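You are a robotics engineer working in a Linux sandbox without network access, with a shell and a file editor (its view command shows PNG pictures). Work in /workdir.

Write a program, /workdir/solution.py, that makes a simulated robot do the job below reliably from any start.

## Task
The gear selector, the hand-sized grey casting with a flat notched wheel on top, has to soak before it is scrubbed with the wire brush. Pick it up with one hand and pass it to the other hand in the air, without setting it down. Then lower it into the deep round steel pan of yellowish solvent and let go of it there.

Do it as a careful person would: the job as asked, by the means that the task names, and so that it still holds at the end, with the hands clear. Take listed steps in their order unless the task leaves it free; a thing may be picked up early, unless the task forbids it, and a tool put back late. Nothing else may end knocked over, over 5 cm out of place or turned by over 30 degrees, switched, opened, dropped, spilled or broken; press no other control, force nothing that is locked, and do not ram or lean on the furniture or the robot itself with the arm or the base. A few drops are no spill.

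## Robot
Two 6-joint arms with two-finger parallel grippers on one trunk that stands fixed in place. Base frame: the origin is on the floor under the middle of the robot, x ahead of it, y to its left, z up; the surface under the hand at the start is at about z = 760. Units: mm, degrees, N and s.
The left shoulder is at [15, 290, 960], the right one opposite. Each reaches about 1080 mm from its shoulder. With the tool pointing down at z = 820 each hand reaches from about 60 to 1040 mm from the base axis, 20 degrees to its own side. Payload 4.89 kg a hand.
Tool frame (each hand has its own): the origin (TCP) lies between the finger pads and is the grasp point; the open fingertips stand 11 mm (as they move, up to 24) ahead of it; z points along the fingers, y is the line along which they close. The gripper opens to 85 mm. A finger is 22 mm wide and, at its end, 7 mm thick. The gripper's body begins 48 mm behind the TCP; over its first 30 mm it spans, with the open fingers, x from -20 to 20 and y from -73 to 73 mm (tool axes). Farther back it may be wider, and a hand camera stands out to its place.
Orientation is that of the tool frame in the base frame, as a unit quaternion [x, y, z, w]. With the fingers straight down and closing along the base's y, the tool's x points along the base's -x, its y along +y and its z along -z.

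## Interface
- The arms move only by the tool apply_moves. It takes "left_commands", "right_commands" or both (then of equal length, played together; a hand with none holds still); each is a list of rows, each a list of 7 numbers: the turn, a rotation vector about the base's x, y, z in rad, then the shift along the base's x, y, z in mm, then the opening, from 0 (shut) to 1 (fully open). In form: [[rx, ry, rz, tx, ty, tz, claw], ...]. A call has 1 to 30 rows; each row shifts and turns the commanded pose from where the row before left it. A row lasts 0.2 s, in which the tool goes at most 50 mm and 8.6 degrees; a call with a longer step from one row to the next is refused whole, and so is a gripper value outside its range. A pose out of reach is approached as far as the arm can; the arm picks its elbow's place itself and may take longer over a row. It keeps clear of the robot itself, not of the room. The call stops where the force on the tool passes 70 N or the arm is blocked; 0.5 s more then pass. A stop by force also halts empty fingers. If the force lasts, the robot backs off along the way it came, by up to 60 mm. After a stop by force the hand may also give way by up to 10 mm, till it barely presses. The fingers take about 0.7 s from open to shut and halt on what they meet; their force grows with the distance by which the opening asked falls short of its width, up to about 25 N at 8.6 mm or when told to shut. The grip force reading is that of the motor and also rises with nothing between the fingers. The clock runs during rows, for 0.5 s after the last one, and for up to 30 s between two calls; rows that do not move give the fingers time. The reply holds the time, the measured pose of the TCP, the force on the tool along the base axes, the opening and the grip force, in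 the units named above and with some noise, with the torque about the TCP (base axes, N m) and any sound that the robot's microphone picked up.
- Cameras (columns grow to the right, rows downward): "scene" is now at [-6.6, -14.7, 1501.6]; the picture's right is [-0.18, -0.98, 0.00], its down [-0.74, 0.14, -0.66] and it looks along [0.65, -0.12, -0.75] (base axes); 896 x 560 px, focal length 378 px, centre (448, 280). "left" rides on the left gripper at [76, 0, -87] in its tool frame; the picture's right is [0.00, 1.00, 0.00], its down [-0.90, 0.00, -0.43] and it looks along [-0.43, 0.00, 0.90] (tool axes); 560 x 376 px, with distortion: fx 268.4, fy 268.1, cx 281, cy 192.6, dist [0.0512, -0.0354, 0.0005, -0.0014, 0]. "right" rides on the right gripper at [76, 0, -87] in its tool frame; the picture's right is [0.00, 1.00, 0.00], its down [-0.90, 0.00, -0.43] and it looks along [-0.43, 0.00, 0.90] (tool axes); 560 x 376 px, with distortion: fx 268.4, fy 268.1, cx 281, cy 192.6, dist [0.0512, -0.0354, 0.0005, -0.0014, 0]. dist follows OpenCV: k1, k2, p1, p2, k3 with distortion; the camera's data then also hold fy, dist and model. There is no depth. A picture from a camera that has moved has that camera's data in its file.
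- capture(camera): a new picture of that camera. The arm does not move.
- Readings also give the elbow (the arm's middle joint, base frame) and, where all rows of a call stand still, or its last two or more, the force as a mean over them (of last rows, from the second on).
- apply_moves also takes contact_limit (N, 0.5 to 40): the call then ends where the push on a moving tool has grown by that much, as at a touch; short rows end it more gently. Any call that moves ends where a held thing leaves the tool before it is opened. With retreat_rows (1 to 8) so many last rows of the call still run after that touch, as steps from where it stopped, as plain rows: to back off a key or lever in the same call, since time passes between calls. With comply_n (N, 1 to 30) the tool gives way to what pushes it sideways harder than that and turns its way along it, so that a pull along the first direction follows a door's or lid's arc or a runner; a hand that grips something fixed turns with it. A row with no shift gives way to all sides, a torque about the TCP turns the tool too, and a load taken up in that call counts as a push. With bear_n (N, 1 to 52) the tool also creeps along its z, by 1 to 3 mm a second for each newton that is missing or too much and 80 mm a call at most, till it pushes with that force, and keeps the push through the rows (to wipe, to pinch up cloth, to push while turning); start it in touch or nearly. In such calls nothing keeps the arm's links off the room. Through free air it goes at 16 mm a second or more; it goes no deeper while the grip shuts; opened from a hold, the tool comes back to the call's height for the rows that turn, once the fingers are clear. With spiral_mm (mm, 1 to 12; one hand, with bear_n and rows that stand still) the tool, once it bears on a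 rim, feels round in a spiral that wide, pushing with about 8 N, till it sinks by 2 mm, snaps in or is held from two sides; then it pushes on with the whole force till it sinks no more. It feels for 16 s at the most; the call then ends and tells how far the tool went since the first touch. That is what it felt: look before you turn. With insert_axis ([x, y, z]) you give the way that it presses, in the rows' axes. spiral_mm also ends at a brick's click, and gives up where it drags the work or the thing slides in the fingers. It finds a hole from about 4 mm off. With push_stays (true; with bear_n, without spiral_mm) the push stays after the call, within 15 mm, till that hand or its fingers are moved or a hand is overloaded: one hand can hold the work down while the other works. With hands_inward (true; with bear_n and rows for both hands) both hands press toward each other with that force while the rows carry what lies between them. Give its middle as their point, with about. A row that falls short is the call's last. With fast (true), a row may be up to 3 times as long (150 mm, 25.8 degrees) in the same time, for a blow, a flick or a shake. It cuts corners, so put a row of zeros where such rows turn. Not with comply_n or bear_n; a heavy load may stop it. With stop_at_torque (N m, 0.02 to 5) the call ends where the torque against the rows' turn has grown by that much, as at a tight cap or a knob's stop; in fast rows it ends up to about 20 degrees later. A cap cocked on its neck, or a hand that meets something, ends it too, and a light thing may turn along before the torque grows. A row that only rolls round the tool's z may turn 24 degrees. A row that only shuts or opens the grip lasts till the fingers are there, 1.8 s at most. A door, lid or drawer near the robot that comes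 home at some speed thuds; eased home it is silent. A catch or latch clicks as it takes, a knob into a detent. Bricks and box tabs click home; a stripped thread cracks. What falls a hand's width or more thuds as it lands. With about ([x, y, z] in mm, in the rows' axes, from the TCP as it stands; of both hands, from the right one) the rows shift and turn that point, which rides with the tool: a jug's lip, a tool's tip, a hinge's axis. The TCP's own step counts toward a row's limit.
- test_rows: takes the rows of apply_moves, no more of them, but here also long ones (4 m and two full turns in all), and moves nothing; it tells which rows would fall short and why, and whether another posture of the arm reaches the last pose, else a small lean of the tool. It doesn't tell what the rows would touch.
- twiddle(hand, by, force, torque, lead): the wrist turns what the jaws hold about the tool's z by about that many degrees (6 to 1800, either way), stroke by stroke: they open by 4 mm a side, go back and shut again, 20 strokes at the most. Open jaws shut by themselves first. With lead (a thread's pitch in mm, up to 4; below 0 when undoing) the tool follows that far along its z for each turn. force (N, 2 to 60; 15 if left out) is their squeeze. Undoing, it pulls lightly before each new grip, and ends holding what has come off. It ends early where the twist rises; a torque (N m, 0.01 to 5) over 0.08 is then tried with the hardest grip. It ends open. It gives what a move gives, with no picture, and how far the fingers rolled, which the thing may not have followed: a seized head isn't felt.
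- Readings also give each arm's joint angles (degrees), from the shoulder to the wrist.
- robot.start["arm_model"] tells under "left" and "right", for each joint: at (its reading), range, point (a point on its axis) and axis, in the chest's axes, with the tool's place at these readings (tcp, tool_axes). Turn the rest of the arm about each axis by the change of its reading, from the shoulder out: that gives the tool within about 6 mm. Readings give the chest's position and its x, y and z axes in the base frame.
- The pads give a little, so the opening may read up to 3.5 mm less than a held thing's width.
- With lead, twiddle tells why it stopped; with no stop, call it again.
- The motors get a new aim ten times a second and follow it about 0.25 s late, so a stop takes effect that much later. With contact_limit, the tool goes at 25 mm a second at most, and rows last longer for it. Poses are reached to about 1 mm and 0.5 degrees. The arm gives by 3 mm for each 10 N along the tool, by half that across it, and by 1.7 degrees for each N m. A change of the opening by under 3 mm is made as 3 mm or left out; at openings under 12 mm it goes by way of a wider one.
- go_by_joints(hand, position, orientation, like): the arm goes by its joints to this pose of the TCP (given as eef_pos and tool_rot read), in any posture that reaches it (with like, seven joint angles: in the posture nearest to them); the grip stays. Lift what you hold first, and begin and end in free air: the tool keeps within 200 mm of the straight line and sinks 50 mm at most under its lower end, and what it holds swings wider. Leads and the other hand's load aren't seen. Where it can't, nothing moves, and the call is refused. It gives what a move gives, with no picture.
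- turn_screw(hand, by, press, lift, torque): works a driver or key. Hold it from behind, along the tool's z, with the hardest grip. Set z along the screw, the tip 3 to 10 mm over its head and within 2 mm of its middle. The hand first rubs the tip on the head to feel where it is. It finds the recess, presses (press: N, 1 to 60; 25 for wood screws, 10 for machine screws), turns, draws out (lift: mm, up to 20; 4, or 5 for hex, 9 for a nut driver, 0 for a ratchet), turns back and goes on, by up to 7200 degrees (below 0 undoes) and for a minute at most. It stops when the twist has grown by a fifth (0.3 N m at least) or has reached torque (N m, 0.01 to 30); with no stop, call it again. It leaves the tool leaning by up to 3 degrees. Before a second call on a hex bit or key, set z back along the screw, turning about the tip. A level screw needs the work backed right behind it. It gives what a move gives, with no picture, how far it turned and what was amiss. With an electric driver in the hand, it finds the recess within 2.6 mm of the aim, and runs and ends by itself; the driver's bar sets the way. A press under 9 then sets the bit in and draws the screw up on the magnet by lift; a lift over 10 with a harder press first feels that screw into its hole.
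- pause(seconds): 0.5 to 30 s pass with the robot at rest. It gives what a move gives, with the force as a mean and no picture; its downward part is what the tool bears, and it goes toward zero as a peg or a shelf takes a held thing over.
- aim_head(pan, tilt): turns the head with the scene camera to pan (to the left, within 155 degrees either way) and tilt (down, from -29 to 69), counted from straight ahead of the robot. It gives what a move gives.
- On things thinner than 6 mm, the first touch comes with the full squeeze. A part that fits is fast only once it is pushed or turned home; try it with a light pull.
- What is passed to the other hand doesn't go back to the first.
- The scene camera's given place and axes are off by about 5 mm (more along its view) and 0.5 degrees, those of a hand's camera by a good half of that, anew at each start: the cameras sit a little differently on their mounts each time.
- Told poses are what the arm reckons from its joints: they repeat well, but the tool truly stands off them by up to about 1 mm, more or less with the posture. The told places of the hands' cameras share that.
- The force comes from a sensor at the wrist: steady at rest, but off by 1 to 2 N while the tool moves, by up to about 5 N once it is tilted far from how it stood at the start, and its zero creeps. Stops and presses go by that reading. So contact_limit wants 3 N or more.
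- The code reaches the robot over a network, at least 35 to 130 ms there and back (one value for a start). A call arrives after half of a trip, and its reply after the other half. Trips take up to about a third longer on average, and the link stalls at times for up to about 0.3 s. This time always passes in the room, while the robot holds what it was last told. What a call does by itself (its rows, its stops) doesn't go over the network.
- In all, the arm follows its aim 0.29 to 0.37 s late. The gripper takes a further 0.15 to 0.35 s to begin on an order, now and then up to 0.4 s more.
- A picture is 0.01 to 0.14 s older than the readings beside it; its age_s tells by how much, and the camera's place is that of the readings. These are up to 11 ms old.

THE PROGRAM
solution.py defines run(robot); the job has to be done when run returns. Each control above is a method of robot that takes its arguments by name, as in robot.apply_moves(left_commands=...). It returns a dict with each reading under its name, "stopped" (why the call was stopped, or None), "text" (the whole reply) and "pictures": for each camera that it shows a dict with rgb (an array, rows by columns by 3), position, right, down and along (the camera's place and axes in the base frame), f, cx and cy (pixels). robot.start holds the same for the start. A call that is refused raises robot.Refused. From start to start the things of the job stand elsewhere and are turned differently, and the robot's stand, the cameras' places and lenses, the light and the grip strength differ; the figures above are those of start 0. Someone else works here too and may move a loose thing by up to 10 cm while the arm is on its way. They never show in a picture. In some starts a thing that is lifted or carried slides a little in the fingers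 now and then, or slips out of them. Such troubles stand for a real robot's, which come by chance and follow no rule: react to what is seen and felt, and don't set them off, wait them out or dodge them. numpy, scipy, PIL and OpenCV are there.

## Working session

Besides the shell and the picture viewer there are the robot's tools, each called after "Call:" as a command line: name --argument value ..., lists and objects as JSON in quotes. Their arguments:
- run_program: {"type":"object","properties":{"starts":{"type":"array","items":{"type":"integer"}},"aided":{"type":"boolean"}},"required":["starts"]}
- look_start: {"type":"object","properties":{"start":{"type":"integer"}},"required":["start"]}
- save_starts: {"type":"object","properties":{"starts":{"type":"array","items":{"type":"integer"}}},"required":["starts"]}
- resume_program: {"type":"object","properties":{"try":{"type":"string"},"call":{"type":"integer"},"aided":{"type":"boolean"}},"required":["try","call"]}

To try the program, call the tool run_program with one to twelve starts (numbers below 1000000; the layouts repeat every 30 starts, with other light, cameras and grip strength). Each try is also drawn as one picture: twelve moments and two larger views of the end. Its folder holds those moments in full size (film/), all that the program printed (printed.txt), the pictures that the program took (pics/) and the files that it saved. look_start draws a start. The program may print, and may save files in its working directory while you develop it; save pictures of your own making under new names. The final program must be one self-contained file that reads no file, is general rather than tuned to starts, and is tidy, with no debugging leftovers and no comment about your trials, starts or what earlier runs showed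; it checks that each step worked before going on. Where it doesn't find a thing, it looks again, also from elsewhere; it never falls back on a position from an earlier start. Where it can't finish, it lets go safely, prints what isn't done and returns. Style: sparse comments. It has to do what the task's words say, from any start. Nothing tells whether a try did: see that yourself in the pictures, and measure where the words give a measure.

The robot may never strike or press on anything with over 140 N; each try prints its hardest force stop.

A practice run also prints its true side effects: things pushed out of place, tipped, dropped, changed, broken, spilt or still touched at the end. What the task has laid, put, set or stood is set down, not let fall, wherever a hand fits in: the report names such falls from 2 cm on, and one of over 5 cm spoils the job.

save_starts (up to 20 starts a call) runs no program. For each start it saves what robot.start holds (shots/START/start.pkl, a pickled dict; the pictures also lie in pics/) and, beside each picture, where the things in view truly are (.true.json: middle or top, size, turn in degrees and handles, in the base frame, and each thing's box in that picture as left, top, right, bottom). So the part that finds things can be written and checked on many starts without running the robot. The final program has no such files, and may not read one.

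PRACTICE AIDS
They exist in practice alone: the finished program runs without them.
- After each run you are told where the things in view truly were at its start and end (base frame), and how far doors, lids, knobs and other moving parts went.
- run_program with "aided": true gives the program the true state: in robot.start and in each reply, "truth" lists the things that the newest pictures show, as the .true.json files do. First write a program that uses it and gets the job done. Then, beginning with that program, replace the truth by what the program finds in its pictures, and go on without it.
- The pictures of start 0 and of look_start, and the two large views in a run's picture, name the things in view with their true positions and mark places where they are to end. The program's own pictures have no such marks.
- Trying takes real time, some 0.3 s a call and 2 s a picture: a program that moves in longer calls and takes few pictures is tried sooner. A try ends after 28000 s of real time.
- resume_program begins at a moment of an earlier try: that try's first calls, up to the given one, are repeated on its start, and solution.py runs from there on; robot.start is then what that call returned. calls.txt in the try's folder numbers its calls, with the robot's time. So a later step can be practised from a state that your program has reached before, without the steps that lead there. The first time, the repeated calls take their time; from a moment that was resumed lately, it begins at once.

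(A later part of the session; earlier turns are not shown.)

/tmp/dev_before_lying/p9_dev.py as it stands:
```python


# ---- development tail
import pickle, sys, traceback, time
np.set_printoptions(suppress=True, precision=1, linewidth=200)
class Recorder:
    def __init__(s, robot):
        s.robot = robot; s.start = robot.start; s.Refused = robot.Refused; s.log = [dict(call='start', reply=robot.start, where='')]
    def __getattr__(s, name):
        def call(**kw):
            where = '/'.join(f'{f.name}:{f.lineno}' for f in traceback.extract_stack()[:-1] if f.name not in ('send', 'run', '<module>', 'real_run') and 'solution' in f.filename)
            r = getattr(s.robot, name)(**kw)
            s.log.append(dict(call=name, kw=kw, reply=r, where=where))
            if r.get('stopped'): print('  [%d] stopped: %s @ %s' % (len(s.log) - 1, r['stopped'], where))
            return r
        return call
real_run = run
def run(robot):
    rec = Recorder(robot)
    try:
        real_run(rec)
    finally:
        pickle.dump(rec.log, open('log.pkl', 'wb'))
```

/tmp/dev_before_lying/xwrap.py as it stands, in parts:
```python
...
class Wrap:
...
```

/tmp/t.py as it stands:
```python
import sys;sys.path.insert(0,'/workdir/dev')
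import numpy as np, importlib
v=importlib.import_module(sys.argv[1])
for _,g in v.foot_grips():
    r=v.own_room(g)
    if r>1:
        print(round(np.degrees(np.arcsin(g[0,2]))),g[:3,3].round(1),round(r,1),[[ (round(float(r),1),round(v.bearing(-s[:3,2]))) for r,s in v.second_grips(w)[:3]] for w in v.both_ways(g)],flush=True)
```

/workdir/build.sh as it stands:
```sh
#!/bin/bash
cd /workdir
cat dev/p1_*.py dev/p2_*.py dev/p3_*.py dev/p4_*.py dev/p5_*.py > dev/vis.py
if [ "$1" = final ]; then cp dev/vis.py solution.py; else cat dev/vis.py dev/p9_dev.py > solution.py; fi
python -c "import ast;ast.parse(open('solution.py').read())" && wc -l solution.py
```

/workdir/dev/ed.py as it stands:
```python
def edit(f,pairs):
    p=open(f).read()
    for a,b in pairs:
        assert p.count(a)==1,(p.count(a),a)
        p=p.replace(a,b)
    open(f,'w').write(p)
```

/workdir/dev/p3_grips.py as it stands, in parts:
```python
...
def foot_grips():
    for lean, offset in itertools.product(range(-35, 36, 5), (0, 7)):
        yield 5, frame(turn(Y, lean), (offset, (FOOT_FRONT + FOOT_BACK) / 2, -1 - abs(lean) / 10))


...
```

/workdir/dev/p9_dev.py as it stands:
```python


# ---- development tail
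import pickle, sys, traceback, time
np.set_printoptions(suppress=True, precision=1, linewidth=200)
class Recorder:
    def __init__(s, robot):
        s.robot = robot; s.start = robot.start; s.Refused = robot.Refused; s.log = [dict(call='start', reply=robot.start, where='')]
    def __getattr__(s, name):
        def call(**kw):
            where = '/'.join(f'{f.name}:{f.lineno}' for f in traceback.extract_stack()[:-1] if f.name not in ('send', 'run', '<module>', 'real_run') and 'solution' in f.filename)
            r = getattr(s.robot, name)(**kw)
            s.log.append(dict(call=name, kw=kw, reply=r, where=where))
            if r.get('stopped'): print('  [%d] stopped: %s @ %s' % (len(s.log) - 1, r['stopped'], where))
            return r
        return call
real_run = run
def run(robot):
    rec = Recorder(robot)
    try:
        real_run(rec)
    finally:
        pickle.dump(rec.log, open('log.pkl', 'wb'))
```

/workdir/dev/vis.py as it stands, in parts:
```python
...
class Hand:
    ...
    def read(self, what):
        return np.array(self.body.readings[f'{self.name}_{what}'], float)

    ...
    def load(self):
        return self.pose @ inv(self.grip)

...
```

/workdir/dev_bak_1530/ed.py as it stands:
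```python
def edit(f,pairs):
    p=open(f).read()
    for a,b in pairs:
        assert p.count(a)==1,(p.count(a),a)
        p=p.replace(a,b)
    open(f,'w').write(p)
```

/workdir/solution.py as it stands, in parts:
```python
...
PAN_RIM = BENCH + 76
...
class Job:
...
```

```bash
cd /workdir && export OMP_NUM_THREADS=1; python - <<'E'
import sys;sys.path.insert(0,'dev')
from ed import edit
edit('dev/p3_grips.py',[("-1 - abs(lean) / 10))","-4 - abs(lean) / 15))")])
E
./build.sh; timeout 300 python /tmp/t.py vis
```

```text
1339 solution.py
-35 [ 0.   4.8 -6.3] 4.0 [[], []]
-35 [ 7.   4.8 -6.3] 2.8 [[(3.4, -130), (3.4, -130), (2.1, -125)], [(3.4, -130), (3.4, -130), (2.1, -125)]]
-30 [ 0.   4.8 -6. ] 4.0 [[(1.9, -130), (1.9, -130)], [(1.9, -130), (1.9, -130)]]
-30 [ 7.   4.8 -6. ] 2.3 [[(3.5, -125), (3.5, -125), (3.4, -130)], [(3.5, -125), (3.5, -125), (3.4, -130)]]
-25 [ 0.   4.8 -5.7] 4.0 [[(2.6, -130), (2.6, -130)], [(2.6, -130), (2.6, -130)]]
-25 [ 7.   4.8 -5.7] 2.8 [[(5.3, -125), (5.3, -125), (3.5, -120)], [(5.3, -125), (5.3, -125), (3.5, -120)]]
-20 [ 0.   4.8 -5.3] 3.1 [[(3.2, -130), (3.2, -130)], [(3.2, -130), (3.2, -130)]]
-20 [ 7.   4.8 -5.3] 3.3 [[(6.2, -125), (6.2, -125), (4.7, -120)], [(6.2, -125), (6.2, -125), (4.7, -120)]]
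-15 [ 0.   4.8 -5. ] 2.3 [[(3.4, -130), (3.4, -130)], [(3.4, -130), (3.4, -130)]]
-15 [ 7.   4.8 -5. ] 3.6 [[(6.2, -125), (6.2, -125), (5.0, -120)], [(6.2, -125), (6.2, -125), (5.0, -120)]]
-10 [ 0.   4.8 -4.7] 2.5 [[(3.4, -130), (3.4, -130)], [(3.4, -130), (3.4, -130)]]
-10 [ 7.   4.8 -4.7] 3.7 [[(6.2, -125), (6.2, -125), (5.2, -120)], [(6.2, -125), (6.2, -125), (5.2, -120)]]
-5 [ 0.   4.8 -4.3] 3.0 [[(3.4, -130), (3.4, -130), (2.0, -125)], [(3.4, -130), (3.4, -130), (2.0, -125)]]
-5 [ 7.   4.8 -4.3] 3.6 [[(6.2, -125), (6.2, -125), (5.7, -120)], [(6.2, -125), (6.2, -125), (5.7, -120)]]
0 [ 0.   4.8 -4. ] 3.4 [[(3.3, -130), (3.3, -130), (2.2, -125)], [(3.3, -130), (3.3, -130), (2.2, -125)]]
0 [ 7.   4.8 -4. ] 3.4 [[(5.7, -125), (5.7, -125), (4.3, -130)], [(5.7, -125), (5.7, -125), (4.3, -130)]]
5 [ 0.   4.8 -4.3] 3.0 [[], []]
5 [ 7.   4.8 -4.3] 3.6 [[(3.7, -125), (3.7, -125), (3.4, -130)], [(3.7, -125), (3.7, -125), (3.4, -130)]]
10 [ 0.   4.8 -4.7] 2.5 [[], []]
10 [ 7.   4.8 -4.7] 3.7 [[(3.4, -130), (3.4, -130), (2.1, -125)], [(3.4, -130), (3.4, -130), (2.1, -125)]]
15 [ 0.   4.8 -5. ] 2.3 [[], []]
15 [ 7.   4.8 -5. ] 3.6 [[(3.4, -130), (3.4, -130), (1.8, -135)], [(3.4, -130), (3.4, -130), (1.8, -135)]]
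20 [ 0.   4.8 -5.3] 3.1 [[], []]
20 [ 7.   4.8 -5.3] 3.3 [[(1.6, -130), (1.6, -130)], [(1.6, -130), (1.6, -130)]]
25 [ 0.   4.8 -5.7] 4.0 [[], []]
25 [ 7.   4.8 -5.7] 2.8 [[], []]
30 [ 0.   4.8 -6. ] 4.0 [[], []]
30 [ 7.   4.8 -6. ] 2.3 [[], []]
35 [ 0.   4.8 -6.3] 4.0 [[], []]
35 [ 7.   4.8 -6.3] 2.8 [[], []]
```

```bash
cd /workdir && export OMP_NUM_THREADS=1; cat > dev/msum.py <<'E'
import re,sys
L=[l for f in sys.argv[1:] for l in open(f).read().split('\n') if l]
print(len(L),'runs, failed',sum('FAILED' in l for l in L), 'tracebacks',sum('Traceback' in l for l in L))
for l in L:
    if not l.rstrip().endswith('[]'): print(l[:230],'FAILED' if 'FAILED' in l else '')
for k in ('clock','cpu','end','arms','hands','low','wall'):
    v=[float(re.search(k+r' (-?[\d.]+)',l).group(1)) for l in L if k+' ' in l and 'pan [' in l]
    print(k,min(v),max(v),end='; ')
E
(timeout 560 python dev/mock.py lL 4 > /tmp/m1 2>&1) & (timeout 560 python dev/mock.py lLF 5 > /tmp/m2 2>&1); wait; python dev/msum.py /tmp/m1 /tmp/m2
```

```text
60 runs, failed 0 tracebacks 0
17 [885. 103.] pan [543. -45.] clock 225 cpu 9 end 28 arms 260 hands 5.9 low 32 wall 5/6 (5, array([770.,  26.])) l:rim10 l:foot43 l:foot5 r:flat52  ['the hands find no way to meet']  
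2 [977.  55.] pan [ 485. -116.] clock 258 cpu 5 end 28 arms 260 hands 5.9 low 32 wall 5/6 (1, array([ 871., -173.])) l:rim20 l:foot27 l:foot5 r:flat52  ['the left arm has no way to [ 588. -326.  946.]']  
clock 123.0 258.0; cpu 3.0 58.0; end 3.0 40.0; arms 178.0 269.0; hands 3.3 7.5; low 22.0 34.0; wall 5.0 37.0; 
```

Call:
run_program --starts '[107083]'

```text
start 107083: the program ran to its end; ended at 138 s after 49 calls; force stops 0; side effects: none; picture: runs/029_start107083/film.png
truly, at the start (base frame, mm): gear selector middle [952.0, 118.0, 788.0], turned -72.0 degrees; parts wash pan middle [544.0, -353.0, 798.0], turned 124.0 degrees; spark plug middle [350.0, 750.0, 810.0], turned -70.0 degrees; cylinder head middle [350.0, 750.0, 782.0], turned -70.0 degrees
truly, at the end (base frame, mm): gear selector middle [525.0, -333.0, 792.0], turned -146.0 degrees; parts wash pan middle [544.0, -353.0, 798.0], turned 124.0 degrees; piston middle [520.0, -810.0, 790.0], turned -60.0 degrees; selector wheel middle [522.0, -328.0, 811.0], turned to 0.0 degrees (shut -36.0, open 36.0); stator plate middle [505.0, -895.0, 770.0], turned -80.0 degrees
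truly, parts that move: roller lever turns from 0 (shut) to 18 (open) degrees: 0.1 at the start, 0.1 to 0.1 on the way, 0.1 at the end; selector wheel turns from -36 (shut) to 36 (open) degrees: 0 at the start, -0.1 to 0 on the way, 0 at the end; lever roller turns from 0 (shut) to 360 (open) degrees: 0.1 at the start, 0 to 0.5 on the way, 0 at the end
  [40] stopped: stopped in row 11 (right hand): the force on the tool changed by as much as was asked; the commanded pose now lies on the row's line, as far along as the tool got @ attempt:1280/lower:1241/feel:824/do:878
```

View /workdir/runs/029_start107083/film.png

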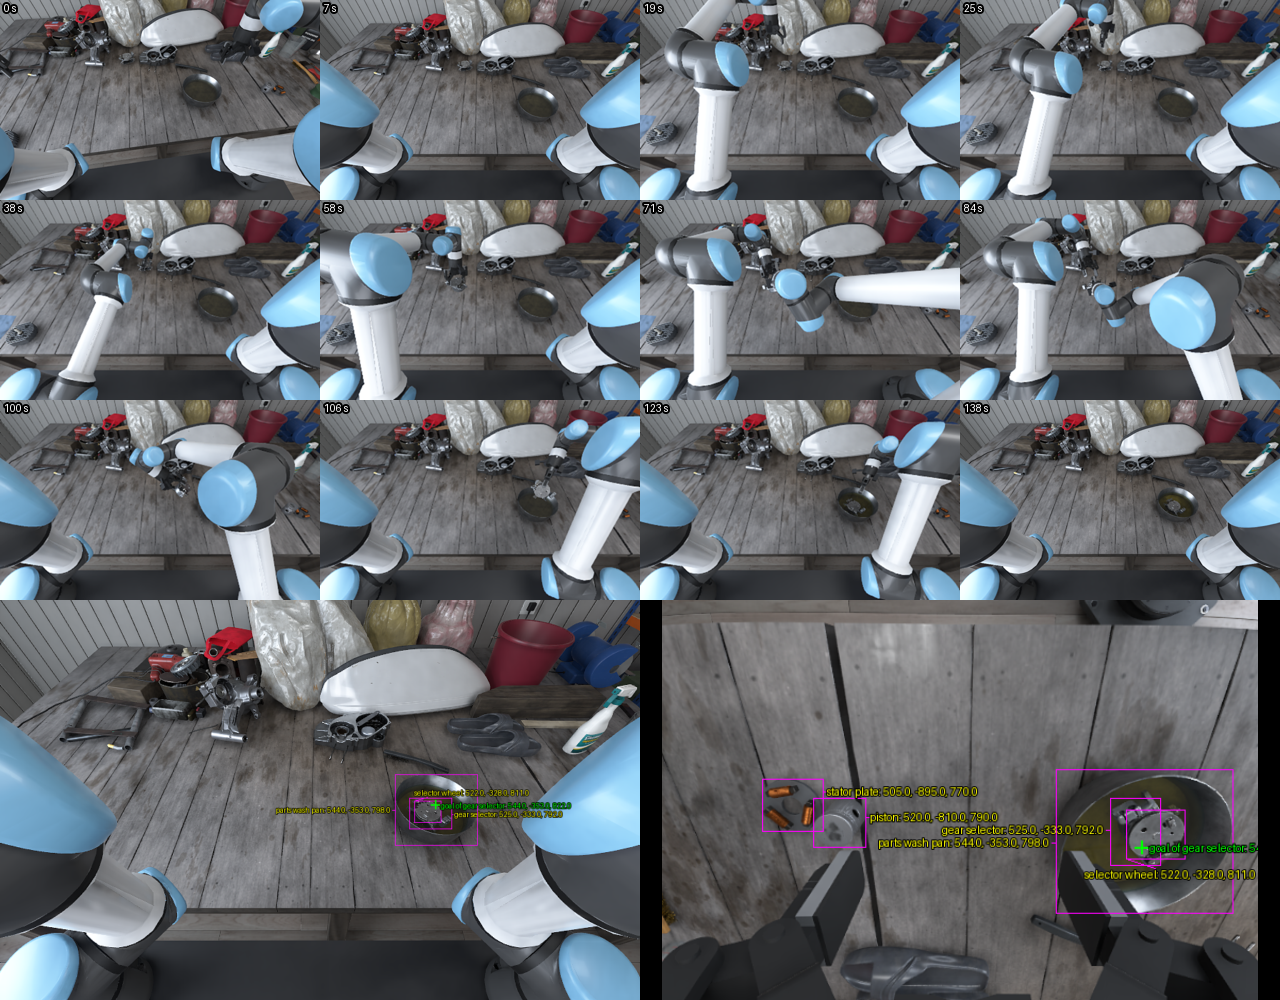

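```bash
cd /workdir && ls runs | tail -12; cat dev/mkx.sh dev/xwrap.py; cat runs/028_start107083/printed.txt | head -30; cat runs/028_start107083/calls.txt | sed -n 25,60p | cut -c1-150
```

```text
024_start85058
024_start96072
025_start162141
025_start173153
025_start184164
025_start195176
025_start206187
025_start217199
028_start107083
028_start140118
028_start151129
029_start107083
#!/bin/bash
cd /workdir; ./build.sh >/dev/null; cat dev/vis.py dev/xhead.py $1 > solution.py; python -c "import ast;ast.parse(open('solution.py').read())"
MODEL={'left': {'at': [18.31, 9.0, 0.0, 82.45, 91.51, 90.02, 18.32], 'range': [[-170.0, 170.0], [-95.0, 112.0], [0.0, 0.0], [2.0, 164.0], [-66.0, 273.0], [-170.0, 170.0], [-175.0, 175.0]], 'point': [[60.0, 420.0, 0.0], [16.7, 289.0, 0.0], [16.7, 289.0, 0.0], [120.9, 392.5, 419.8], [492.9, 269.4, 409.8], [453.1, 148.8, 409.8], [548.1, 117.4, 309.9]], 'axis': [[0.0, 0.0, -1.0], [0.3141, 0.9494, 0.0], [0.0, 0.0, 0.0], [0.3141, 0.9494, 0.0], [-0.3141, -0.9494, 0.0], [0.9494, -0.3141, 0.001], [-0.001, 0.0, 1.0]], 'slides': [False, False, False, False, False, False, False], 'tcp': [548.2, 117.4, 167.9], 'tool_axes': [[-1.0, -0.0002, -0.001], [-0.0002, 1.0, 0.0], [0.001, 0.0, -1.0]]}, 'right': {'at': [-16.41, 11.56, 0.0, 88.74, 100.38, 89.91, -16.35], 'range': [[-170.0, 170.0], [-95.0, 112.0], [0.0, 0.0], [2.0, 164.0], [-66.0, 273.0], [-170.0, 170.0], [-175.0, 175.0]], 'point': [[60.0, -420.0, 0.0], [99.0, -287.6, 0.0], [99.0, -287.6, 0.0], [143.7, -437.4, 416.4], [513.6, -546.3, 346.3], [549.5, -424.5, 346.3], [645.6, -452.7, 246.4]], 'axis': [[0.0, 0.0, 1.0], [0.2826, 0.9592, 0.0], [0.0, 0.0, 0.0], [0.2826, 0.9592, 0.0], [-0.2826, -0.9592, 0.0], [-0.9592, 0.2826, -0.0013], [0.0017, 0.0012, -1.0]], 'slides': [False, False, False, False, False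, False, False], 'tcp': [645.9, -452.5, 104.3], 'tool_axes': [[-1.0, 0.0011, -0.0017], [0.0011, 1.0, 0.0012], [0.0017, 0.0012, -1.0]]}}
class Wrap:
    def __init__(s,r):
        s.r=r;s.start=dict(r.start);s.start.setdefault('arm_model',MODEL);s.Refused=r.Refused
        s.start['pictures']={c:r.capture(camera=c)['pictures'][c] for c in('left','right')}
    def __getattr__(s,n): return getattr(s.r,n)
  [36] stopped: stopped in row 11 (right hand): the held thing left the tool; the commanded pose is now the measured one @ attempt:1266/hover:1218/go:829/feel:821/do:874
Trouble: the selector slipped out of the right hand
Trouble: the selector is not seen anywhere
Trouble: the selector is not seen anywhere
Trouble: the selector is not seen anywhere
Trouble: the selector is not seen anywhere
Trouble: the selector is not seen anywhere
Trouble: the selector is not seen anywhere
Trouble: the selector is not seen anywhere
Trouble: the selector is not seen anywhere
Trouble: the selector is not seen anywhere
Trouble: the selector is not seen anywhere
Trouble: the selector is not seen anywhere
Trouble: the selector is not seen anywhere
Trouble: the selector is not seen anywhere
Trouble: the selector is not seen anywhere
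Trouble: the selector is not seen anywhere
Trouble: the selector is not seen anywhere
Trouble: the selector is not seen anywhere
Trouble: the selector is not seen anywhere
Trouble: the selector is not seen anywhere
Not done: lowering it into the pan, getting the hands clear of it
25 72.7 s apply_moves
26 72.8 s capture
27 75.4 s apply_moves
28 78.3 s apply_moves
29 79.8 s apply_moves
30 81.1 s apply_moves
31 83.5 s apply_moves
32 83.6 s capture
33 85.2 s apply_moves
34 87.4 s apply_moves
35 91.9 s apply_moves
36 94.7 s apply_moves
37 96.0 s apply_moves
38 99.4 s apply_moves
39 102.3 s apply_moves
40 103.8 s apply_moves
41 108.7 s apply_moves
42 108.8 s capture
43 134.8 s apply_moves
44 134.8 s capture
45 155.7 s apply_moves
46 155.8 s capture
47 158.9 s apply_moves
48 158.9 s capture
49 181.8 s apply_moves
50 181.8 s capture
51 206.7 s apply_moves
52 206.7 s capture
53 231.2 s apply_moves
54 231.3 s capture
55 252.7 s apply_moves
56 252.8 s capture
57 279.6 s apply_moves
58 282.5 s apply_moves
59 282.6 s capture
60 306.8 s apply_moves
```

```bash
cd /workdir && cat dev/xhead.py; ls /tmp/*.py; python - <<'E'
import pickle
L=pickle.load(open('runs/028_start107083/log.pkl','rb'))
print(L[36]['reply']['right_eef_pos'],L[36]['reply']['right_width'])
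print(L[0]['reply']['arm_model'], L[0]['reply']['chest position'])
E
```

```text
# ---- experiment helpers
import pickle, time
np.set_printoptions(suppress=True, precision=1, linewidth=200)
def thing(t,name):
    for o in t or []:
        if o['name']==name: return o
def true_pose(t):
    w=thing(t,'selector wheel');g=thing(t,'gear selector')
    if w is None or g is None: return None
    z=unit(np.array(w['axis'],float))
    x=heading(g['yaw']*1.);x[2]=-(x@z)/z[2];x=unit(x)
    return frame(np.c_[x,np.cross(z,x),z],np.array(w['pivot'])-50*z)
/tmp/depth.py
/tmp/ev.py
/tmp/fp.py
/tmp/fp2.py
/tmp/ft.py
/tmp/ls1.py
/tmp/reach.py
/tmp/reach2.py
/tmp/rooms.py
/tmp/s1.py
/tmp/stable.py
/tmp/t.py
/tmp/t1.py
/tmp/t2.py
/tmp/t3.py
/tmp/t4.py
/tmp/t5.py
/tmp/t6.py
/tmp/t7.py
/tmp/t8.py
/tmp/v.py
/tmp/v1.py
/tmp/v2.py
/tmp/v3.py
/tmp/v4.py
/tmp/x1.py
/tmp/x2.py
[576.9, 98.2, 930.4] 43.9
{'left': {'at': [-34.8, -17.97, 0.0, 104.27, 86.3, 89.97, -34.76], 'range': [[-170.0, 170.0], [-95.0, 112.0], [0.0, 0.0], [2.0, 164.0], [-66.0, 273.0], [-170.0, 170.0], [-175.0, 175.0]], 'point': [[60.0, 420.0, 0.0], [138.8, 306.7, 0.0], [138.8, 306.7, 0.0], [-43.7, 339.4, 404.3], [277.5, 562.7, 429.6], [350.0, 458.4, 429.6], [432.2, 515.4, 329.5]], 'axis': [[0.0, 0.0, -1.0], [-0.5707, 0.8211, 0.0], [0.0, 0.0, 0.0], [-0.5707, 0.8211, 0.0], [0.5707, -0.8211, 0.0], [0.8211, 0.5707, -0.0001], [-0.0002, 0.0005, 1.0]], 'slides': [False, False, False, False, False, False, False], 'tcp': [432.2, 515.3, 187.5], 'tool_axes': [[-1.0, -0.0007, -0.0002], [-0.0007, 1.0, -0.0005], [0.0002, -0.0005, -1.0]]}, 'right': {'at': [-16.88, -16.65, 0.0, 110.13, 93.55, 90.13, -16.93], 'range': [[-170.0, 170.0], [-95.0, 112.0], [0.0, 0.0], [2.0, 164.0], [-66.0, 273.0], [-170.0, 170.0], [-175.0, 175.0]], 'point': [[60.0, -420.0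, 0.0], [100.1, -287.9, 0.0], [100.1, -287.9, 0.0], [-54.5, -378.0, 407.2], [319.9, -491.5, 383.4], [356.8, -370.0, 383.4], [452.6, -399.3, 283.5]], 'axis': [[0.0, 0.0, 1.0], [0.2903, 0.9569, 0.0], [0.0, 0.0, 0.0], [0.2903, 0.9569, 0.0], [-0.2903, -0.9569, 0.0], [-0.9569, 0.2903, -0.0013], [0.0006, -0.0026, -1.0]], 'slides': [False, False, False, False, False, False, False], 'tcp': [452.6, -399.7, 141.5], 'tool_axes': [[-1.0, -0.001, -0.0006], [-0.001, 1.0, -0.0026], [0.0006, -0.0026, -1.0]]}} [0.0, 0.0, 960.0]
```

```bash
cd /workdir && cat > /tmp/x3.py <<'E'
exec(open('/dev/null').read()) if False else None
E
cat dev/xwrap.py > /tmp/x3.py; sed -n '/^class Recorder/,/^real_run/p' dev/p9_dev.py | sed '$d' >> /tmp/x3.py; cat >> /tmp/x3.py <<'E'
import traceback
def run(robot):
    rec=Recorder(Wrap(robot))
    try:
        job=Job(rec)
        job.pan=np.array([544,-353,PAN_RIM]);job.passed=True;job.carrier=job.hands[1];job.last_seen=np.array([580,100,900.])
        job.hands[1].opening=43.8
        job.run()
    finally:
        pickle.dump(rec.log, open('log.pkl', 'wb'))
E
bash dev/mkx.sh /tmp/x3.py; tail -30 solution.py | cut -c1-160
```

```text
    z=unit(np.array(w['axis'],float))
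    x=heading(g['yaw']*1.);x[2]=-(x@z)/z[2];x=unit(x)
    return frame(np.c_[x,np.cross(z,x),z],np.array(w['pivot'])-50*z)
MODEL={'left': {'at': [18.31, 9.0, 0.0, 82.45, 91.51, 90.02, 18.32], 'range': [[-170.0, 170.0], [-95.0, 112.0], [0.0, 0.0], [2.0, 164.0], [-66.0, 273.0], [-170.
class Wrap:
    def __init__(s,r):
        s.r=r;s.start=dict(r.start);s.start.setdefault('arm_model',MODEL);s.Refused=r.Refused
        s.start['pictures']={c:r.capture(camera=c)['pictures'][c] for c in('left','right')}
    def __getattr__(s,n): return getattr(s.r,n)
class Recorder:
    def __init__(s, robot):
        s.robot = robot; s.start = robot.start; s.Refused = robot.Refused; s.log = [dict(call='start', reply=robot.start, where='')]
    def __getattr__(s, name):
        def call(**kw):
            where = '/'.join(f'{f.name}:{f.lineno}' for f in traceback.extract_stack()[:-1] if f.name not in ('send', 'run', '<module>', 'real_run') and 'soluti
            r = getattr(s.robot, name)(**kw)
            s.log.append(dict(call=name, kw=kw, reply=r, where=where))
            if r.get('stopped'): print('  [%d] stopped: %s @ %s' % (len(s.log) - 1, r['stopped'], where))
            return r
        return call
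import traceback
def run(robot):
    rec=Recorder(Wrap(robot))
    try:
        job=Job(rec)
        job.pan=np.array([544,-353,PAN_RIM]);job.passed=True;job.carrier=job.hands[1];job.last_seen=np.array([580,100,900.])
        job.hands[1].opening=43.8
        job.run()
    finally:
        pickle.dump(rec.log, open('log.pkl', 'wb'))
```

Call:
resume_program --try "028_start107083" --call 36

```text
start 107083: the program ran to its end; ended at 541 s after 132 calls; force stops 0; side effects: none; picture: runs/030_start107083/film.png
truly, at the start (base frame, mm): gear selector middle [952.0, 118.0, 788.0], turned -72.0 degrees; parts wash pan middle [544.0, -353.0, 798.0], turned 124.0 degrees; spark plug middle [350.0, 750.0, 810.0], turned -70.0 degrees; cylinder head middle [350.0, 750.0, 782.0], turned -70.0 degrees
truly, at the end (base frame, mm): gear selector middle [539.0, -374.0, 792.0], turned 106.0 degrees; parts wash pan middle [544.0, -353.0, 798.0], turned 124.0 degrees; roller lever middle [538.0, -419.0, 818.0], turned to 0.1 degrees (shut 0.0, open 18.0); piston middle [520.0, -810.0, 790.0], turned -60.0 degrees; lever roller middle [552.0, -413.0, 815.0], turned to 8.8 degrees (shut 0.0, open 360.0); selector wheel middle [545.0, -373.0, 811.0], turned to 0.0 degrees (shut -36.0, open 36.0); stator plate middle [505.0, -895.0, 770.0], turned -80.0 degrees
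truly, parts that move: roller lever turns from 0 (shut) to 18 (open) degrees: 0.1 at the start, 0.1 to 0.1 on the way, 0.1 at the end; selector wheel turns from -36 (shut) to 36 (open) degrees: 0 at the start, 0 to 0 on the way, 0 at the end; lever roller turns from 0 (shut) to 360 (open) degrees: 9 at the start, 8.8 to 9 on the way, 8.8 at the end
  [13] stopped: stopped in row 5 (left hand): the force on the tool changed by as much as was asked; the commanded pose now lies on the row's line, as far along as the tool got @ attempt:1275/pick:1163/choose_grip:1134/nudge:1143/go:832/feel:824/do:878
Trouble: the left hand met something on its way to [920. 329. 805.]
  [25] stopped: stopped in row 5 (left hand): the force on the tool changed by as much as was asked; the commanded pose now lies on the row's line, as far along as the tool got @ attempt:1275/pick:1163/choose_grip:1134/nudge:1143/go:832/feel:824/do:878
Trouble: the left hand met something on its way to [898. 348. 805.]
  [38] stopped: stopped in row 2 (left hand): the force on the tool changed by as much as was asked; the commanded pose now lies on the row's line, as far along as the tool got @ attempt:1275/pick:1163/choose_grip:1134/nudge:1144/feel:824/do:878
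Trouble: the selector could not be taken where it lay
  [51] stopped: stopped in row 5 (left hand): the force on the tool changed by as much as was asked; the commanded pose now lies on the row's line, as far along as the tool got @ attempt:1275/pick:1163/choose_grip:1134/nudge:1143/go:832/feel:824/do:878
Trouble: the left hand met something on its way to [945. 327. 805.]
Trouble: the selector could not be taken where it lay
Trouble: the selector could not be taken where it lay
  [98] stopped: stopped in row 6 (right hand): the held thing left the tool; the commanded pose is now the measured one @ attempt:1275/pick:1173/go:832/feel:824/do:878
Trouble: the selector slipped out of the right hand
  [121] stopped: stopped in row 12 (right hand): the force on the tool changed by as much as was asked; the commanded pose now lies on the row's line, as far along as the tool got @ attempt:1280/lower:1241/feel:824/do:878
```

View /workdir/runs/030_start107083/film.png

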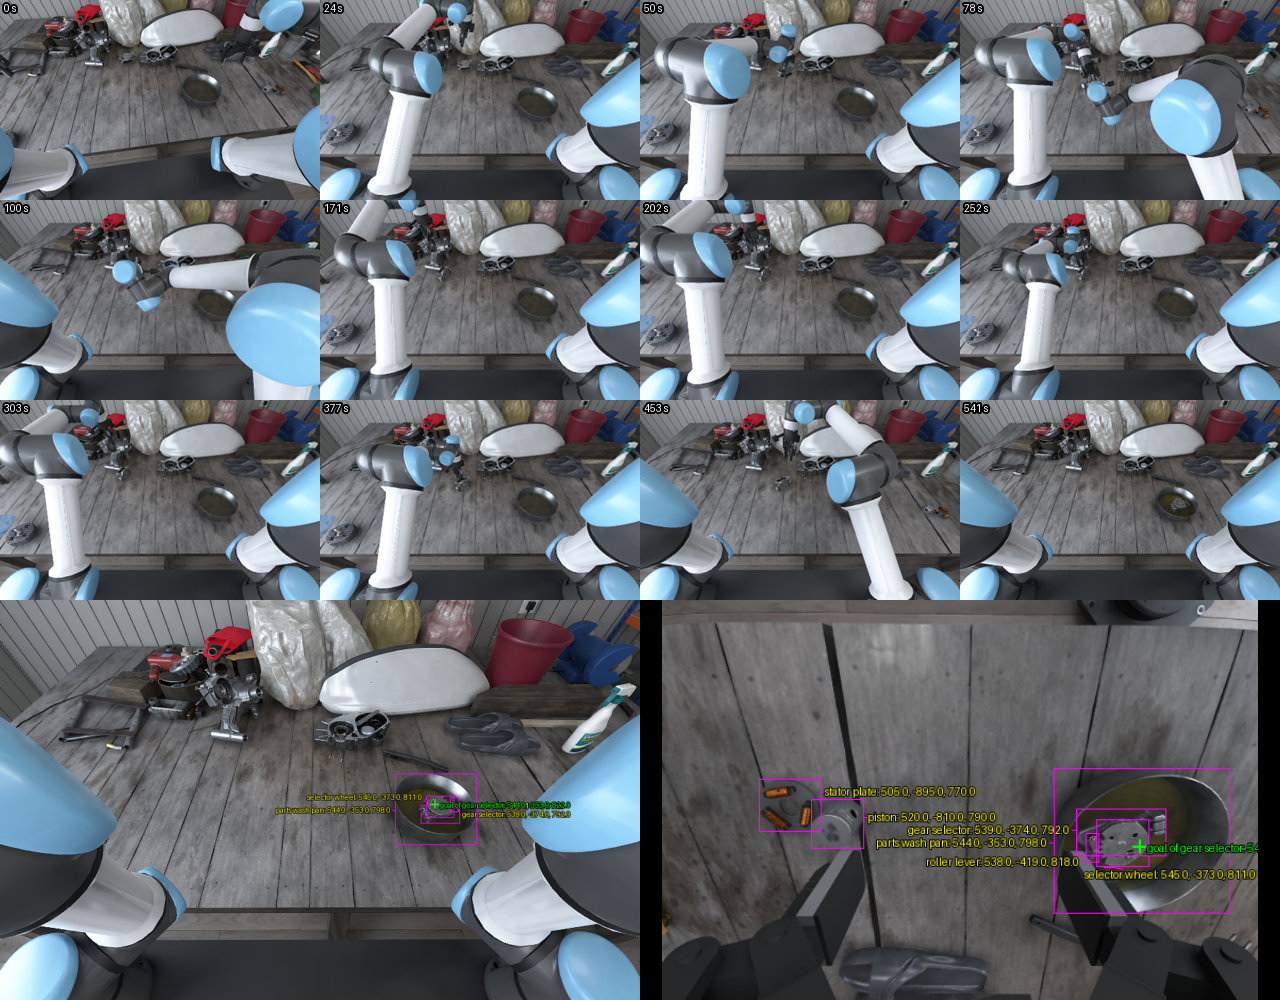

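```bash
cd /workdir && cat dev/show.py dev/pic.py; python dev/show.py 030_start107083 2>&1 | head -120 | cut -c1-200
```

```text
import sys;sys.path.insert(0,'/workdir/dev')
from util import *
def load(run): return pickle.load(open(f'/workdir/runs/{run}/log.pkl','rb'))
def table(run,a=0,b=999):
    L=load(run);st={}
    for k,l in enumerate(L):
        r=l['reply'];st.update({q:v for q,v in r.items() if q not in('pictures',)})
        if not a<=k<=b: continue
        T=true_pose(r.get('truth'))
        s=f"{k:3d} {r.get('clock',0):5.1f} {l['call'][:7]:7s} {l['where'][-34:]:34s}"
        kw=l.get('kw',{})
        hs=[h for h in('left','right') if h+'_commands' in kw] or (['left','right'] if l['call']=='pause' else [])
        for h in hs:
            s+=f" {h[0]} {np.round(st[h+'_eef_pos'])} w{st[h+'_width']} F{st.get(h+'_mean force') if l['call']=='pause' else st[h+'_wrist_force']}"
        if l['call']=='capture':
            s+=' '+kw['camera']
            if T is not None:
                s+=f" part {T[:3,3].round()} tilt {np.degrees(np.arccos(T[2,2].clip(-1,1))):.0f}"
                for h in('left','right'):
                    G=inv(T)@tool(st,h)
                    if np.linalg.norm(G[:3,3])<90: s+=f" {h[0]}: {G[:3,3].round(1)} z{G[:3,2].round(2)}"
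        print(s)
def pics(run,idx,out='/workdir/view/a.png',cols=3,scale=1.0):
    L=load(run);ims=[];lab=[]
    for k in idx:
        for c,p in L[k]['reply'].get('pictures',{}).items():
            im=np.ascontiguousarray(p['rgb'][...,::-1])
            if c=='scene': im=cv2.resize(im,(601,376),interpolation=cv2.INTER_AREA)
            ims.append(im);lab.append(f'{k} {c}')
    montage(ims,cols,out,scale,lab)
if __name__=='__main__':
    table(sys.argv[1],*map(int,sys.argv[2:4]))
import sys;sys.path.insert(0,'/workdir/dev')
from util import *
import glob,os
CAM=frame(Rotation.from_matrix(np.array([[0,1,0],[-0.9023,0,-0.4312],[-0.4312,0,0.9023]]).T).as_matrix(),(76,0,-87))
def picture(run,name):
    p=json.load(open(f'/workdir/runs/{run}/pics/{name}.json'));p['rgb']=np.ascontiguousarray(cv2.imread(f'/workdir/runs/{run}/pics/{name}.png')[...,::-1]);return p
def start(run): return pickle.load(open(f"/workdir/shots/{run.split('start')[1]}/start.pkl",'rb'))
@__import__('functools').cache
def mount(run,h):
    s=start(run);return find_mount(View(s['pictures'][h]),tool(s,h))
def view(run,name,hide=True,width=85):
    p=picture(run,name);h=name.split('_')[1];s=start(run);T=View(p).pose@inv(View(s['pictures'][h]).pose)@tool(s,h);m,sh=mount(run,name.split('_')[1]);v=View(p,m if sh>0.8 else None)
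    if hide:
        skin=hand_skin(width)
        for side in (-1,1): v.hide(carry(T,skin[(side*skin[:,1]>20)&(skin[:,2]>-70)]))
    return v,T
def names(run): return [os.path.basename(x)[:-4] for x in sorted(glob.glob(f'/workdir/runs/{run}/pics/*.png'))]
  0  94.7 start                                     
  1 100.2 apply_m 9/rise:1065/go:832/feel:824/do:878 r [ 576.   98. 1030.] w43.9 F[-1.5, -0.6, 0.8]
  2 101.6 apply_m erlook:1080/set_opening:839/do:878 r [ 576.   98. 1030.] w85.1 F[-1.4, -0.8, 0.7]
  3 106.5 apply_m erlook:1081/go:832/feel:824/do:878 r [ 580.  101. 1080.] w85.1 F[0.9, -0.2, 0.2]
  4   0.0 capture overlook:1082/view:849/picture:889 right
  5 132.1 apply_m erlook:1081/go:832/feel:824/do:878 r [ 612.  142. 1080.] w85.1 F[1.0, -0.6, 0.0]
  6   0.0 capture overlook:1082/view:849/picture:889 right
  7 160.2 apply_m 8/park:1071/go:832/feel:824/do:878 r [ 381. -620. 1101.] w85.1 F[0.1, -0.2, 0.2]
  8 164.8 apply_m erlook:1081/go:832/feel:824/do:878 l [ 800.  274. 1035.] w85.1 F[-0.7, 0.5, 0.7]
  9   0.0 capture overlook:1082/view:849/picture:889 left
 10 167.8 apply_m /nudge:1140/set_opening:839/do:878 l [ 800.  274. 1035.] w0.0 F[-0.6, 0.1, 0.8]
 11 170.7 apply_m /nudge:1141/go:832/feel:824/do:878 l [ 885.  332. 1050.] w0.0 F[-0.4, -0.5, 0.6]
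 12 176.2 apply_m /nudge:1142/go:832/feel:824/do:878 l [920. 329. 934.] w0.0 F[-1.2, 0.8, 1.4]
 13 180.9 apply_m /nudge:1143/go:832/feel:824/do:878 l [920. 329. 842.] w0.0 F[-0.6, 0.2, 0.8]
 14 182.2 apply_m ecover:1294/set_opening:839/do:878 l [920. 328. 843.] w14.9 F[-1.5, -0.2, 3.1]
 15 185.7 apply_m recover:1295/feel:824/do:878       l [920. 328. 912.] w14.9 F[-0.7, 1.0, -0.4]
 16 191.2 apply_m 9/rise:1065/go:832/feel:824/do:878 l [ 895.  331. 1031.] w14.9 F[0.1, 0.0, -0.1]
 17 192.9 apply_m erlook:1080/set_opening:839/do:878 l [ 895.  332. 1030.] w85.1 F[0.0, 0.2, 0.4]
 18 195.8 apply_m erlook:1081/go:832/feel:824/do:878 l [ 800.  274. 1080.] w85.1 F[-0.1, 1.1, 0.6]
 19   0.0 capture overlook:1082/view:849/picture:889 left
 20 198.8 apply_m erlook:1081/go:832/feel:824/do:878 l [ 800.  274. 1035.] w85.1 F[-0.2, 0.6, 1.4]
 21   0.0 capture overlook:1082/view:849/picture:889 left
 22 202.4 apply_m /nudge:1140/set_opening:839/do:878 l [ 800.  274. 1035.] w0.0 F[-0.2, 0.6, 1.0]
 23 204.5 apply_m /nudge:1141/go:832/feel:824/do:878 l [ 888.  349. 1050.] w0.0 F[-0.3, 0.5, -0.2]
 24 209.8 apply_m /nudge:1142/go:832/feel:824/do:878 l [897. 348. 935.] w0.0 F[0.3, 0.3, 1.0]
 25 214.5 apply_m /nudge:1143/go:832/feel:824/do:878 l [898. 348. 842.] w0.0 F[-1.0, -0.3, 1.7]
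 26 215.8 apply_m ecover:1294/set_opening:839/do:878 l [898. 347. 844.] w15.5 F[-1.7, -0.6, 4.5]
 27 219.3 apply_m recover:1295/feel:824/do:878       l [898. 348. 912.] w14.9 F[-0.1, 0.5, -0.7]
 28 224.7 apply_m 9/rise:1065/go:832/feel:824/do:878 l [ 893.  348. 1030.] w14.9 F[-0.6, 0.6, -0.5]
 29 226.6 apply_m erlook:1080/set_opening:839/do:878 l [ 892.  348. 1030.] w85.1 F[-0.3, 0.8, 0.3]
 30 228.7 apply_m erlook:1081/go:832/feel:824/do:878 l [ 800.  274. 1080.] w85.1 F[-0.4, 0.8, 0.0]
 31   0.0 capture overlook:1082/view:849/picture:889 left
 32 231.3 apply_m erlook:1081/go:832/feel:824/do:878 l [ 800.  274. 1035.] w85.1 F[-0.1, 0.7, 1.5]
 33   0.0 capture overlook:1082/view:849/picture:889 left
 34 234.9 apply_m /nudge:1140/set_opening:839/do:878 l [ 800.  274. 1035.] w0.0 F[0.0, 0.7, 1.5]
 35 238.6 apply_m /nudge:1141/go:832/feel:824/do:878 l [ 886.  310. 1049.] w0.0 F[-1.2, 0.4, 0.1]
 36 244.2 apply_m /nudge:1142/go:832/feel:824/do:878 l [934. 304. 935.] w0.0 F[-0.8, 0.2, 1.3]
 37 250.1 apply_m /nudge:1143/go:832/feel:824/do:878 l [936. 303. 805.] w0.0 F[-0.5, -0.2, 0.7]
 38 252.0 apply_m ip:1134/nudge:1144/feel:824/do:878 l [915. 295. 806.] w0.0 F[0.3, 0.8, 1.8]
 39 253.1 apply_m /nudge:1146/go:832/feel:824/do:878 l [925. 298. 805.] w0.0 F[-0.8, 0.4, -0.3]
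 40 254.3 apply_m ecover:1294/set_opening:839/do:878 l [925. 298. 805.] w14.9 F[-0.5, 0.6, -0.3]
 41 257.8 apply_m recover:1295/feel:824/do:878       l [925. 299. 876.] w14.9 F[-0.2, 0.0, -0.9]
 42 264.9 apply_m 9/rise:1065/go:832/feel:824/do:878 l [ 890.  303. 1030.] w14.9 F[-0.2, 0.2, 0.2]
 43 266.8 apply_m erlook:1080/set_opening:839/do:878 l [ 890.  303. 1030.] w85.1 F[-0.4, 0.0, -0.1]
 44 270.4 apply_m erlook:1081/go:832/feel:824/do:878 l [ 801.  267. 1080.] w85.1 F[0.1, 0.8, 0.4]
 45   0.0 capture overlook:1082/view:849/picture:889 left
 46 273.0 apply_m erlook:1081/go:832/feel:824/do:878 l [ 800.  275. 1036.] w85.1 F[-0.3, 0.1, 1.2]
 47   0.0 capture overlook:1082/view:849/picture:889 left
 48 277.1 apply_m /nudge:1140/set_opening:839/do:878 l [ 800.  275. 1036.] w0.0 F[-0.2, 0.0, 1.6]
 49 280.6 apply_m /nudge:1141/go:832/feel:824/do:878 l [ 945.  328. 1050.] w0.0 F[-0.6, 0.5, -0.7]
 50 286.3 apply_m /nudge:1142/go:832/feel:824/do:878 l [912. 333. 931.] w0.0 F[0.6, 1.2, -0.1]
 51 290.9 apply_m /nudge:1143/go:832/feel:824/do:878 l [934. 328. 844.] w0.0 F[-1.0, 0.6, 0.3]
 52 292.2 apply_m ecover:1294/set_opening:839/do:878 l [934. 329. 845.] w14.9 F[-0.7, 0.7, 2.2]
 53 295.6 apply_m recover:1295/feel:824/do:878       l [916. 332. 912.] w14.9 F[-0.3, 0.7, -0.7]
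 54 301.1 apply_m 9/rise:1065/go:832/feel:824/do:878 l [ 916.  332. 1031.] w14.9 F[-0.3, 0.4, -1.0]
 55 302.7 apply_m erlook:1080/set_opening:839/do:878 l [ 916.  332. 1030.] w85.1 F[-0.4, 0.6, -0.7]
 56 306.0 apply_m erlook:1081/go:832/feel:824/do:878 l [ 800.  274. 1080.] w85.1 F[-0.1, 0.8, 0.0]
 57   0.0 capture overlook:1082/view:849/picture:889 left
 58 308.8 apply_m erlook:1081/go:832/feel:824/do:878 l [ 800.  275. 1035.] w85.1 F[-0.4, 0.1, 0.0]
 59   0.0 capture overlook:1082/view:849/picture:889 left
 60 314.0 apply_m /nudge:1140/set_opening:839/do:878 l [ 800.  275. 1035.] w0.0 F[-0.1, 0.2, 0.2]
 61 315.6 apply_m /nudge:1141/go:832/feel:824/do:878 l [ 869.  359. 1050.] w0.0 F[-0.1, 0.3, 0.4]
 62 320.9 apply_m /nudge:1142/go:832/feel:824/do:878 l [869. 359. 935.] w0.0 F[-0.2, 0.4, 0.4]
 63 326.8 apply_m /nudge:1143/go:832/feel:824/do:878 l [869. 358. 805.] w0.0 F[-0.1, 0.5, 0.4]
 64 332.7 apply_m ip:1134/nudge:1144/feel:824/do:878 l [846. 231. 806.] w0.0 F[0.4, 2.6, 3.0]
 65 333.7 apply_m /nudge:1146/go:832/feel:824/do:878 l [848. 241. 805.] w0.0 F[-0.4, -0.1, 0.6]
 66 335.0 apply_m ecover:1294/set_opening:839/do:878 l [848. 241. 805.] w14.9 F[-0.3, -0.2, 0.4]
 67 338.5 apply_m recover:1295/feel:824/do:878       l [848. 240. 875.] w14.9 F[0.1, 0.5, -0.2]
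 68 345.4 apply_m 9/rise:1065/go:832/feel:824/do:878 l [ 848.  241. 1030.] w14.9 F[0.0, 0.2, -0.2]
 69 347.0 apply_m erlook:1080/set_opening:839/do:878 l [ 848.  241. 1030.] w85.1 F[-0.1, 0.5, -0.3]
 70 348.7 apply_m erlook:1081/go:832/feel:824/do:878 l [ 790.  151. 1080.] w85.1 F[-0.7, 0.5, 0.2]
 71   0.0 capture overlook:1082/view:849/picture:889 left
 72 351.4 apply_m erlook:1081/go:832/feel:824/do:878 l [ 800.  181. 1034.] w85.1 F[-0.5, 0.4, 0.5]
 73   0.0 capture overlook:1082/view:849/picture:889 left
 74 354.6 apply_m /nudge:1140/set_opening:839/do:878 l [ 800.  181. 1034.] w0.0 F[-0.4, 0.2, 0.9]
 75 357.5 apply_m /nudge:1141/go:832/feel:824/do:878 l [ 872.  239. 1050.] w0.0 F[-1.1, -0.1, 0.1]
 76 362.9 apply_m /nudge:1142/go:832/feel:824/do:878 l [890. 236. 935.] w0.0 F[0.3, 0.7, 0.6]
 77 368.8 apply_m /nudge:1143/go:832/feel:824/do:878 l [891. 236. 805.] w0.0 F[-1.2, 0.9, 1.4]
 78 374.7 apply_m ip:1134/nudge:1144/feel:824/do:878 l [792. 152. 806.] w0.0 F[1.2, 1.8, 3.4]
 79 375.7 apply_m /nudge:1146/go:832/feel:824/do:878 l [799. 158. 805.] w0.0 F[-0.8, 1.0, 0.2]
 80 377.0 apply_m ecover:1294/set_opening:839/do:878 l [799. 158. 805.] w14.9 F[-0.7, 1.0, 0.7]
 81 380.5 apply_m recover:1295/feel:824/do:878       l [800. 157. 874.] w14.9 F[0.3, 0.5, -0.4]
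 82 387.4 apply_m 0/rise:1065/go:832/feel:824/do:878 l [ 800.  158. 1030.] w14.9 F[-0.4, 0.1, 0.4]
 83 392.5 apply_m 8/park:1071/go:832/feel:824/do:878 l [ 380.  620. 1100.] w14.9 F[0.0, -0.6, 0.1]
 84 394.4 apply_m 8/park:1072/set_opening:839/do:878 l [ 380.  620. 1100.] w85.1 F[-0.1, -0.5, -0.1]
 85 400.2 apply_m erlook:1081/go:832/feel:824/do:878 r [ 680.   61. 1080.] w85.1 F[0.8, -1.8, 0.5]
 86   0.0 capture overlook:1082/view:849/picture:889 right
 87 407.8 apply_m 8/park:1071/go:832/feel:824/do:878 r [ 380. -620. 1100.] w85.1 F[0.6, -1.1, 0.3]
 88 412.9 apply_m erlook:1081/go:832/feel:824/do:878 l [ 742.  117. 1035.] w85.1 F[-1.1, 0.7, 0.3]
 89   0.0 capture overlook:1082/view:849/picture:889 left
 90 419.4 apply_m 4/park:1071/go:832/feel:824/do:878 l [ 380.  620. 1101.] w85.1 F[-0.1, 0.2, 0.5]
 91 420.8 apply_m 5/pick:1165/set_opening:839/do:878 r [ 380. -620. 1100.] w70.0 F[0.2, -0.9, 0.0]
 92 426.9 apply_m ch_for:1152/go:832/feel:824/do:878 r [ 702.   65. 1050.] w70.0 F[1.6, -1.7, 0.0]
 93 432.7 apply_m ch_for:1154/go:832/feel:824/do:878 r [768.  85. 943.] w70.0 F[1.4, -1.7, 0.0]
 94   0.0 capture ok_again:1115/view:849/picture:889 right
 95 436.9 apply_m ch_for:1154/go:832/feel:824/do:878 r [757. 100. 860.] w70.0 F[1.6, -1.5, -0.1]
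 96 439.4 apply_m ch_for:1159/go:832/feel:824/do:878 r [748. 107. 816.] w70.0 F[1.0, -1.7, 0.4]
 97 440.7 apply_m 8/seize:843/set_opening:839/do:878 r [748. 107. 816.] w54.8 F[0.8, -1.4, 0.2]
 98 442.9 apply_m 5/pick:1173/go:832/feel:824/do:878 r [749. 107. 841.] w44.6 F[-0.1, -2.3, 0.4]
 99 444.2 apply_m ecover:1294/set_opening:839/do:878 r [749. 107. 841.] w60.4 F[1.2, -1.4, -0.1]
100 447.7 apply_m recover:1295/feel:824/do:878       r [753.  90. 909.] w60.4 F[1.4, -1.7, -0.8]
101 453.5 apply_m 0/rise:1065/go:832/feel:824/do:878 r [ 720.   66. 1030.] w60.4 F[1.2, -1.8, -0.7]
102 459.6 apply_m 8/park:1071/go:832/feel:824/do:878 r [ 380. -620. 1100.] w60.4 F[1.2, -1.5, 0.2]
103 460.8 apply_m 8/park:1072/set_opening:839/do:878 r [ 380. -620. 1100.] w85.1 F[0.9, -1.4, 0.3]
104 465.9 apply_m erlook:1081/go:832/feel:824/do:878 l [ 765.  130. 1079.] w85.1 F[-0.3, 0.6, 0.1]
105   0.0 capture overlook:1082/view:849/picture:889 left
106 469.5 apply_m erlook:1081/go:832/feel:824/do:878 l [ 742.  120. 1036.] w85.1 F[0.1, 0.3, 0.7]
107   0.0 capture overlook:1082/view:849/picture:889 left
108 475.9 apply_m 4/park:1071/go:832/feel:824/do:878 l [ 380.  620. 1100.] w85.1 F[0.1, -0.5, 0.1]
109 477.2 apply_m 5/pick:1165/set_opening:839/do:878 r [ 380. -620. 1100.] w70.3 F[0.4, -0.9, -0.2]
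110 483.2 apply_m ch_for:1152/go:832/feel:824/do:878 r [ 702.   62. 1050.] w70.3 F[0.7, -1.6, 0.1]
111 489.0 apply_m ch_for:1154/go:832/feel:824/do:878 r [767.  83. 942.] w70.3 F[1.1, -1.6, 0.2]
112   0.0 capture ok_again:1115/view:849/picture:889 right
113 493.3 apply_m ch_for:1154/go:832/feel:824/do:878 r [760. 101. 859.] w70.3 F[0.7, -1.8, -0.4]
114 495.7 apply_m ch_for:1159/go:832/feel:824/do:878 r [750. 108. 816.] w70.3 F[1.3, -1.4, 0.4]
115 497.2 apply_m 8/seize:843/set_opening:839/do:878 r [751. 108. 816.] w55.1 F[1.8, -1.1, 0.1]
116 499.1 apply_m 5/pick:1173/go:832/feel:824/do:878 r [751. 107. 842.] w55.1 F[1.1, -1.8, -4.2]
117 502.9 apply_m ing_in:1182/go:832/feel:824/do:878 r [731. 105. 917.] w55.1 F[1.0, -1.6, -4.2]
118 509.3 apply_m /hover:1231/go:832/feel:824/do:878 r [ 547. -380.  959.] w54.8 F[2.3, -1.2, -4.8]
119   0.0 capture 80/hover:1232/view:849/picture:889 right
```

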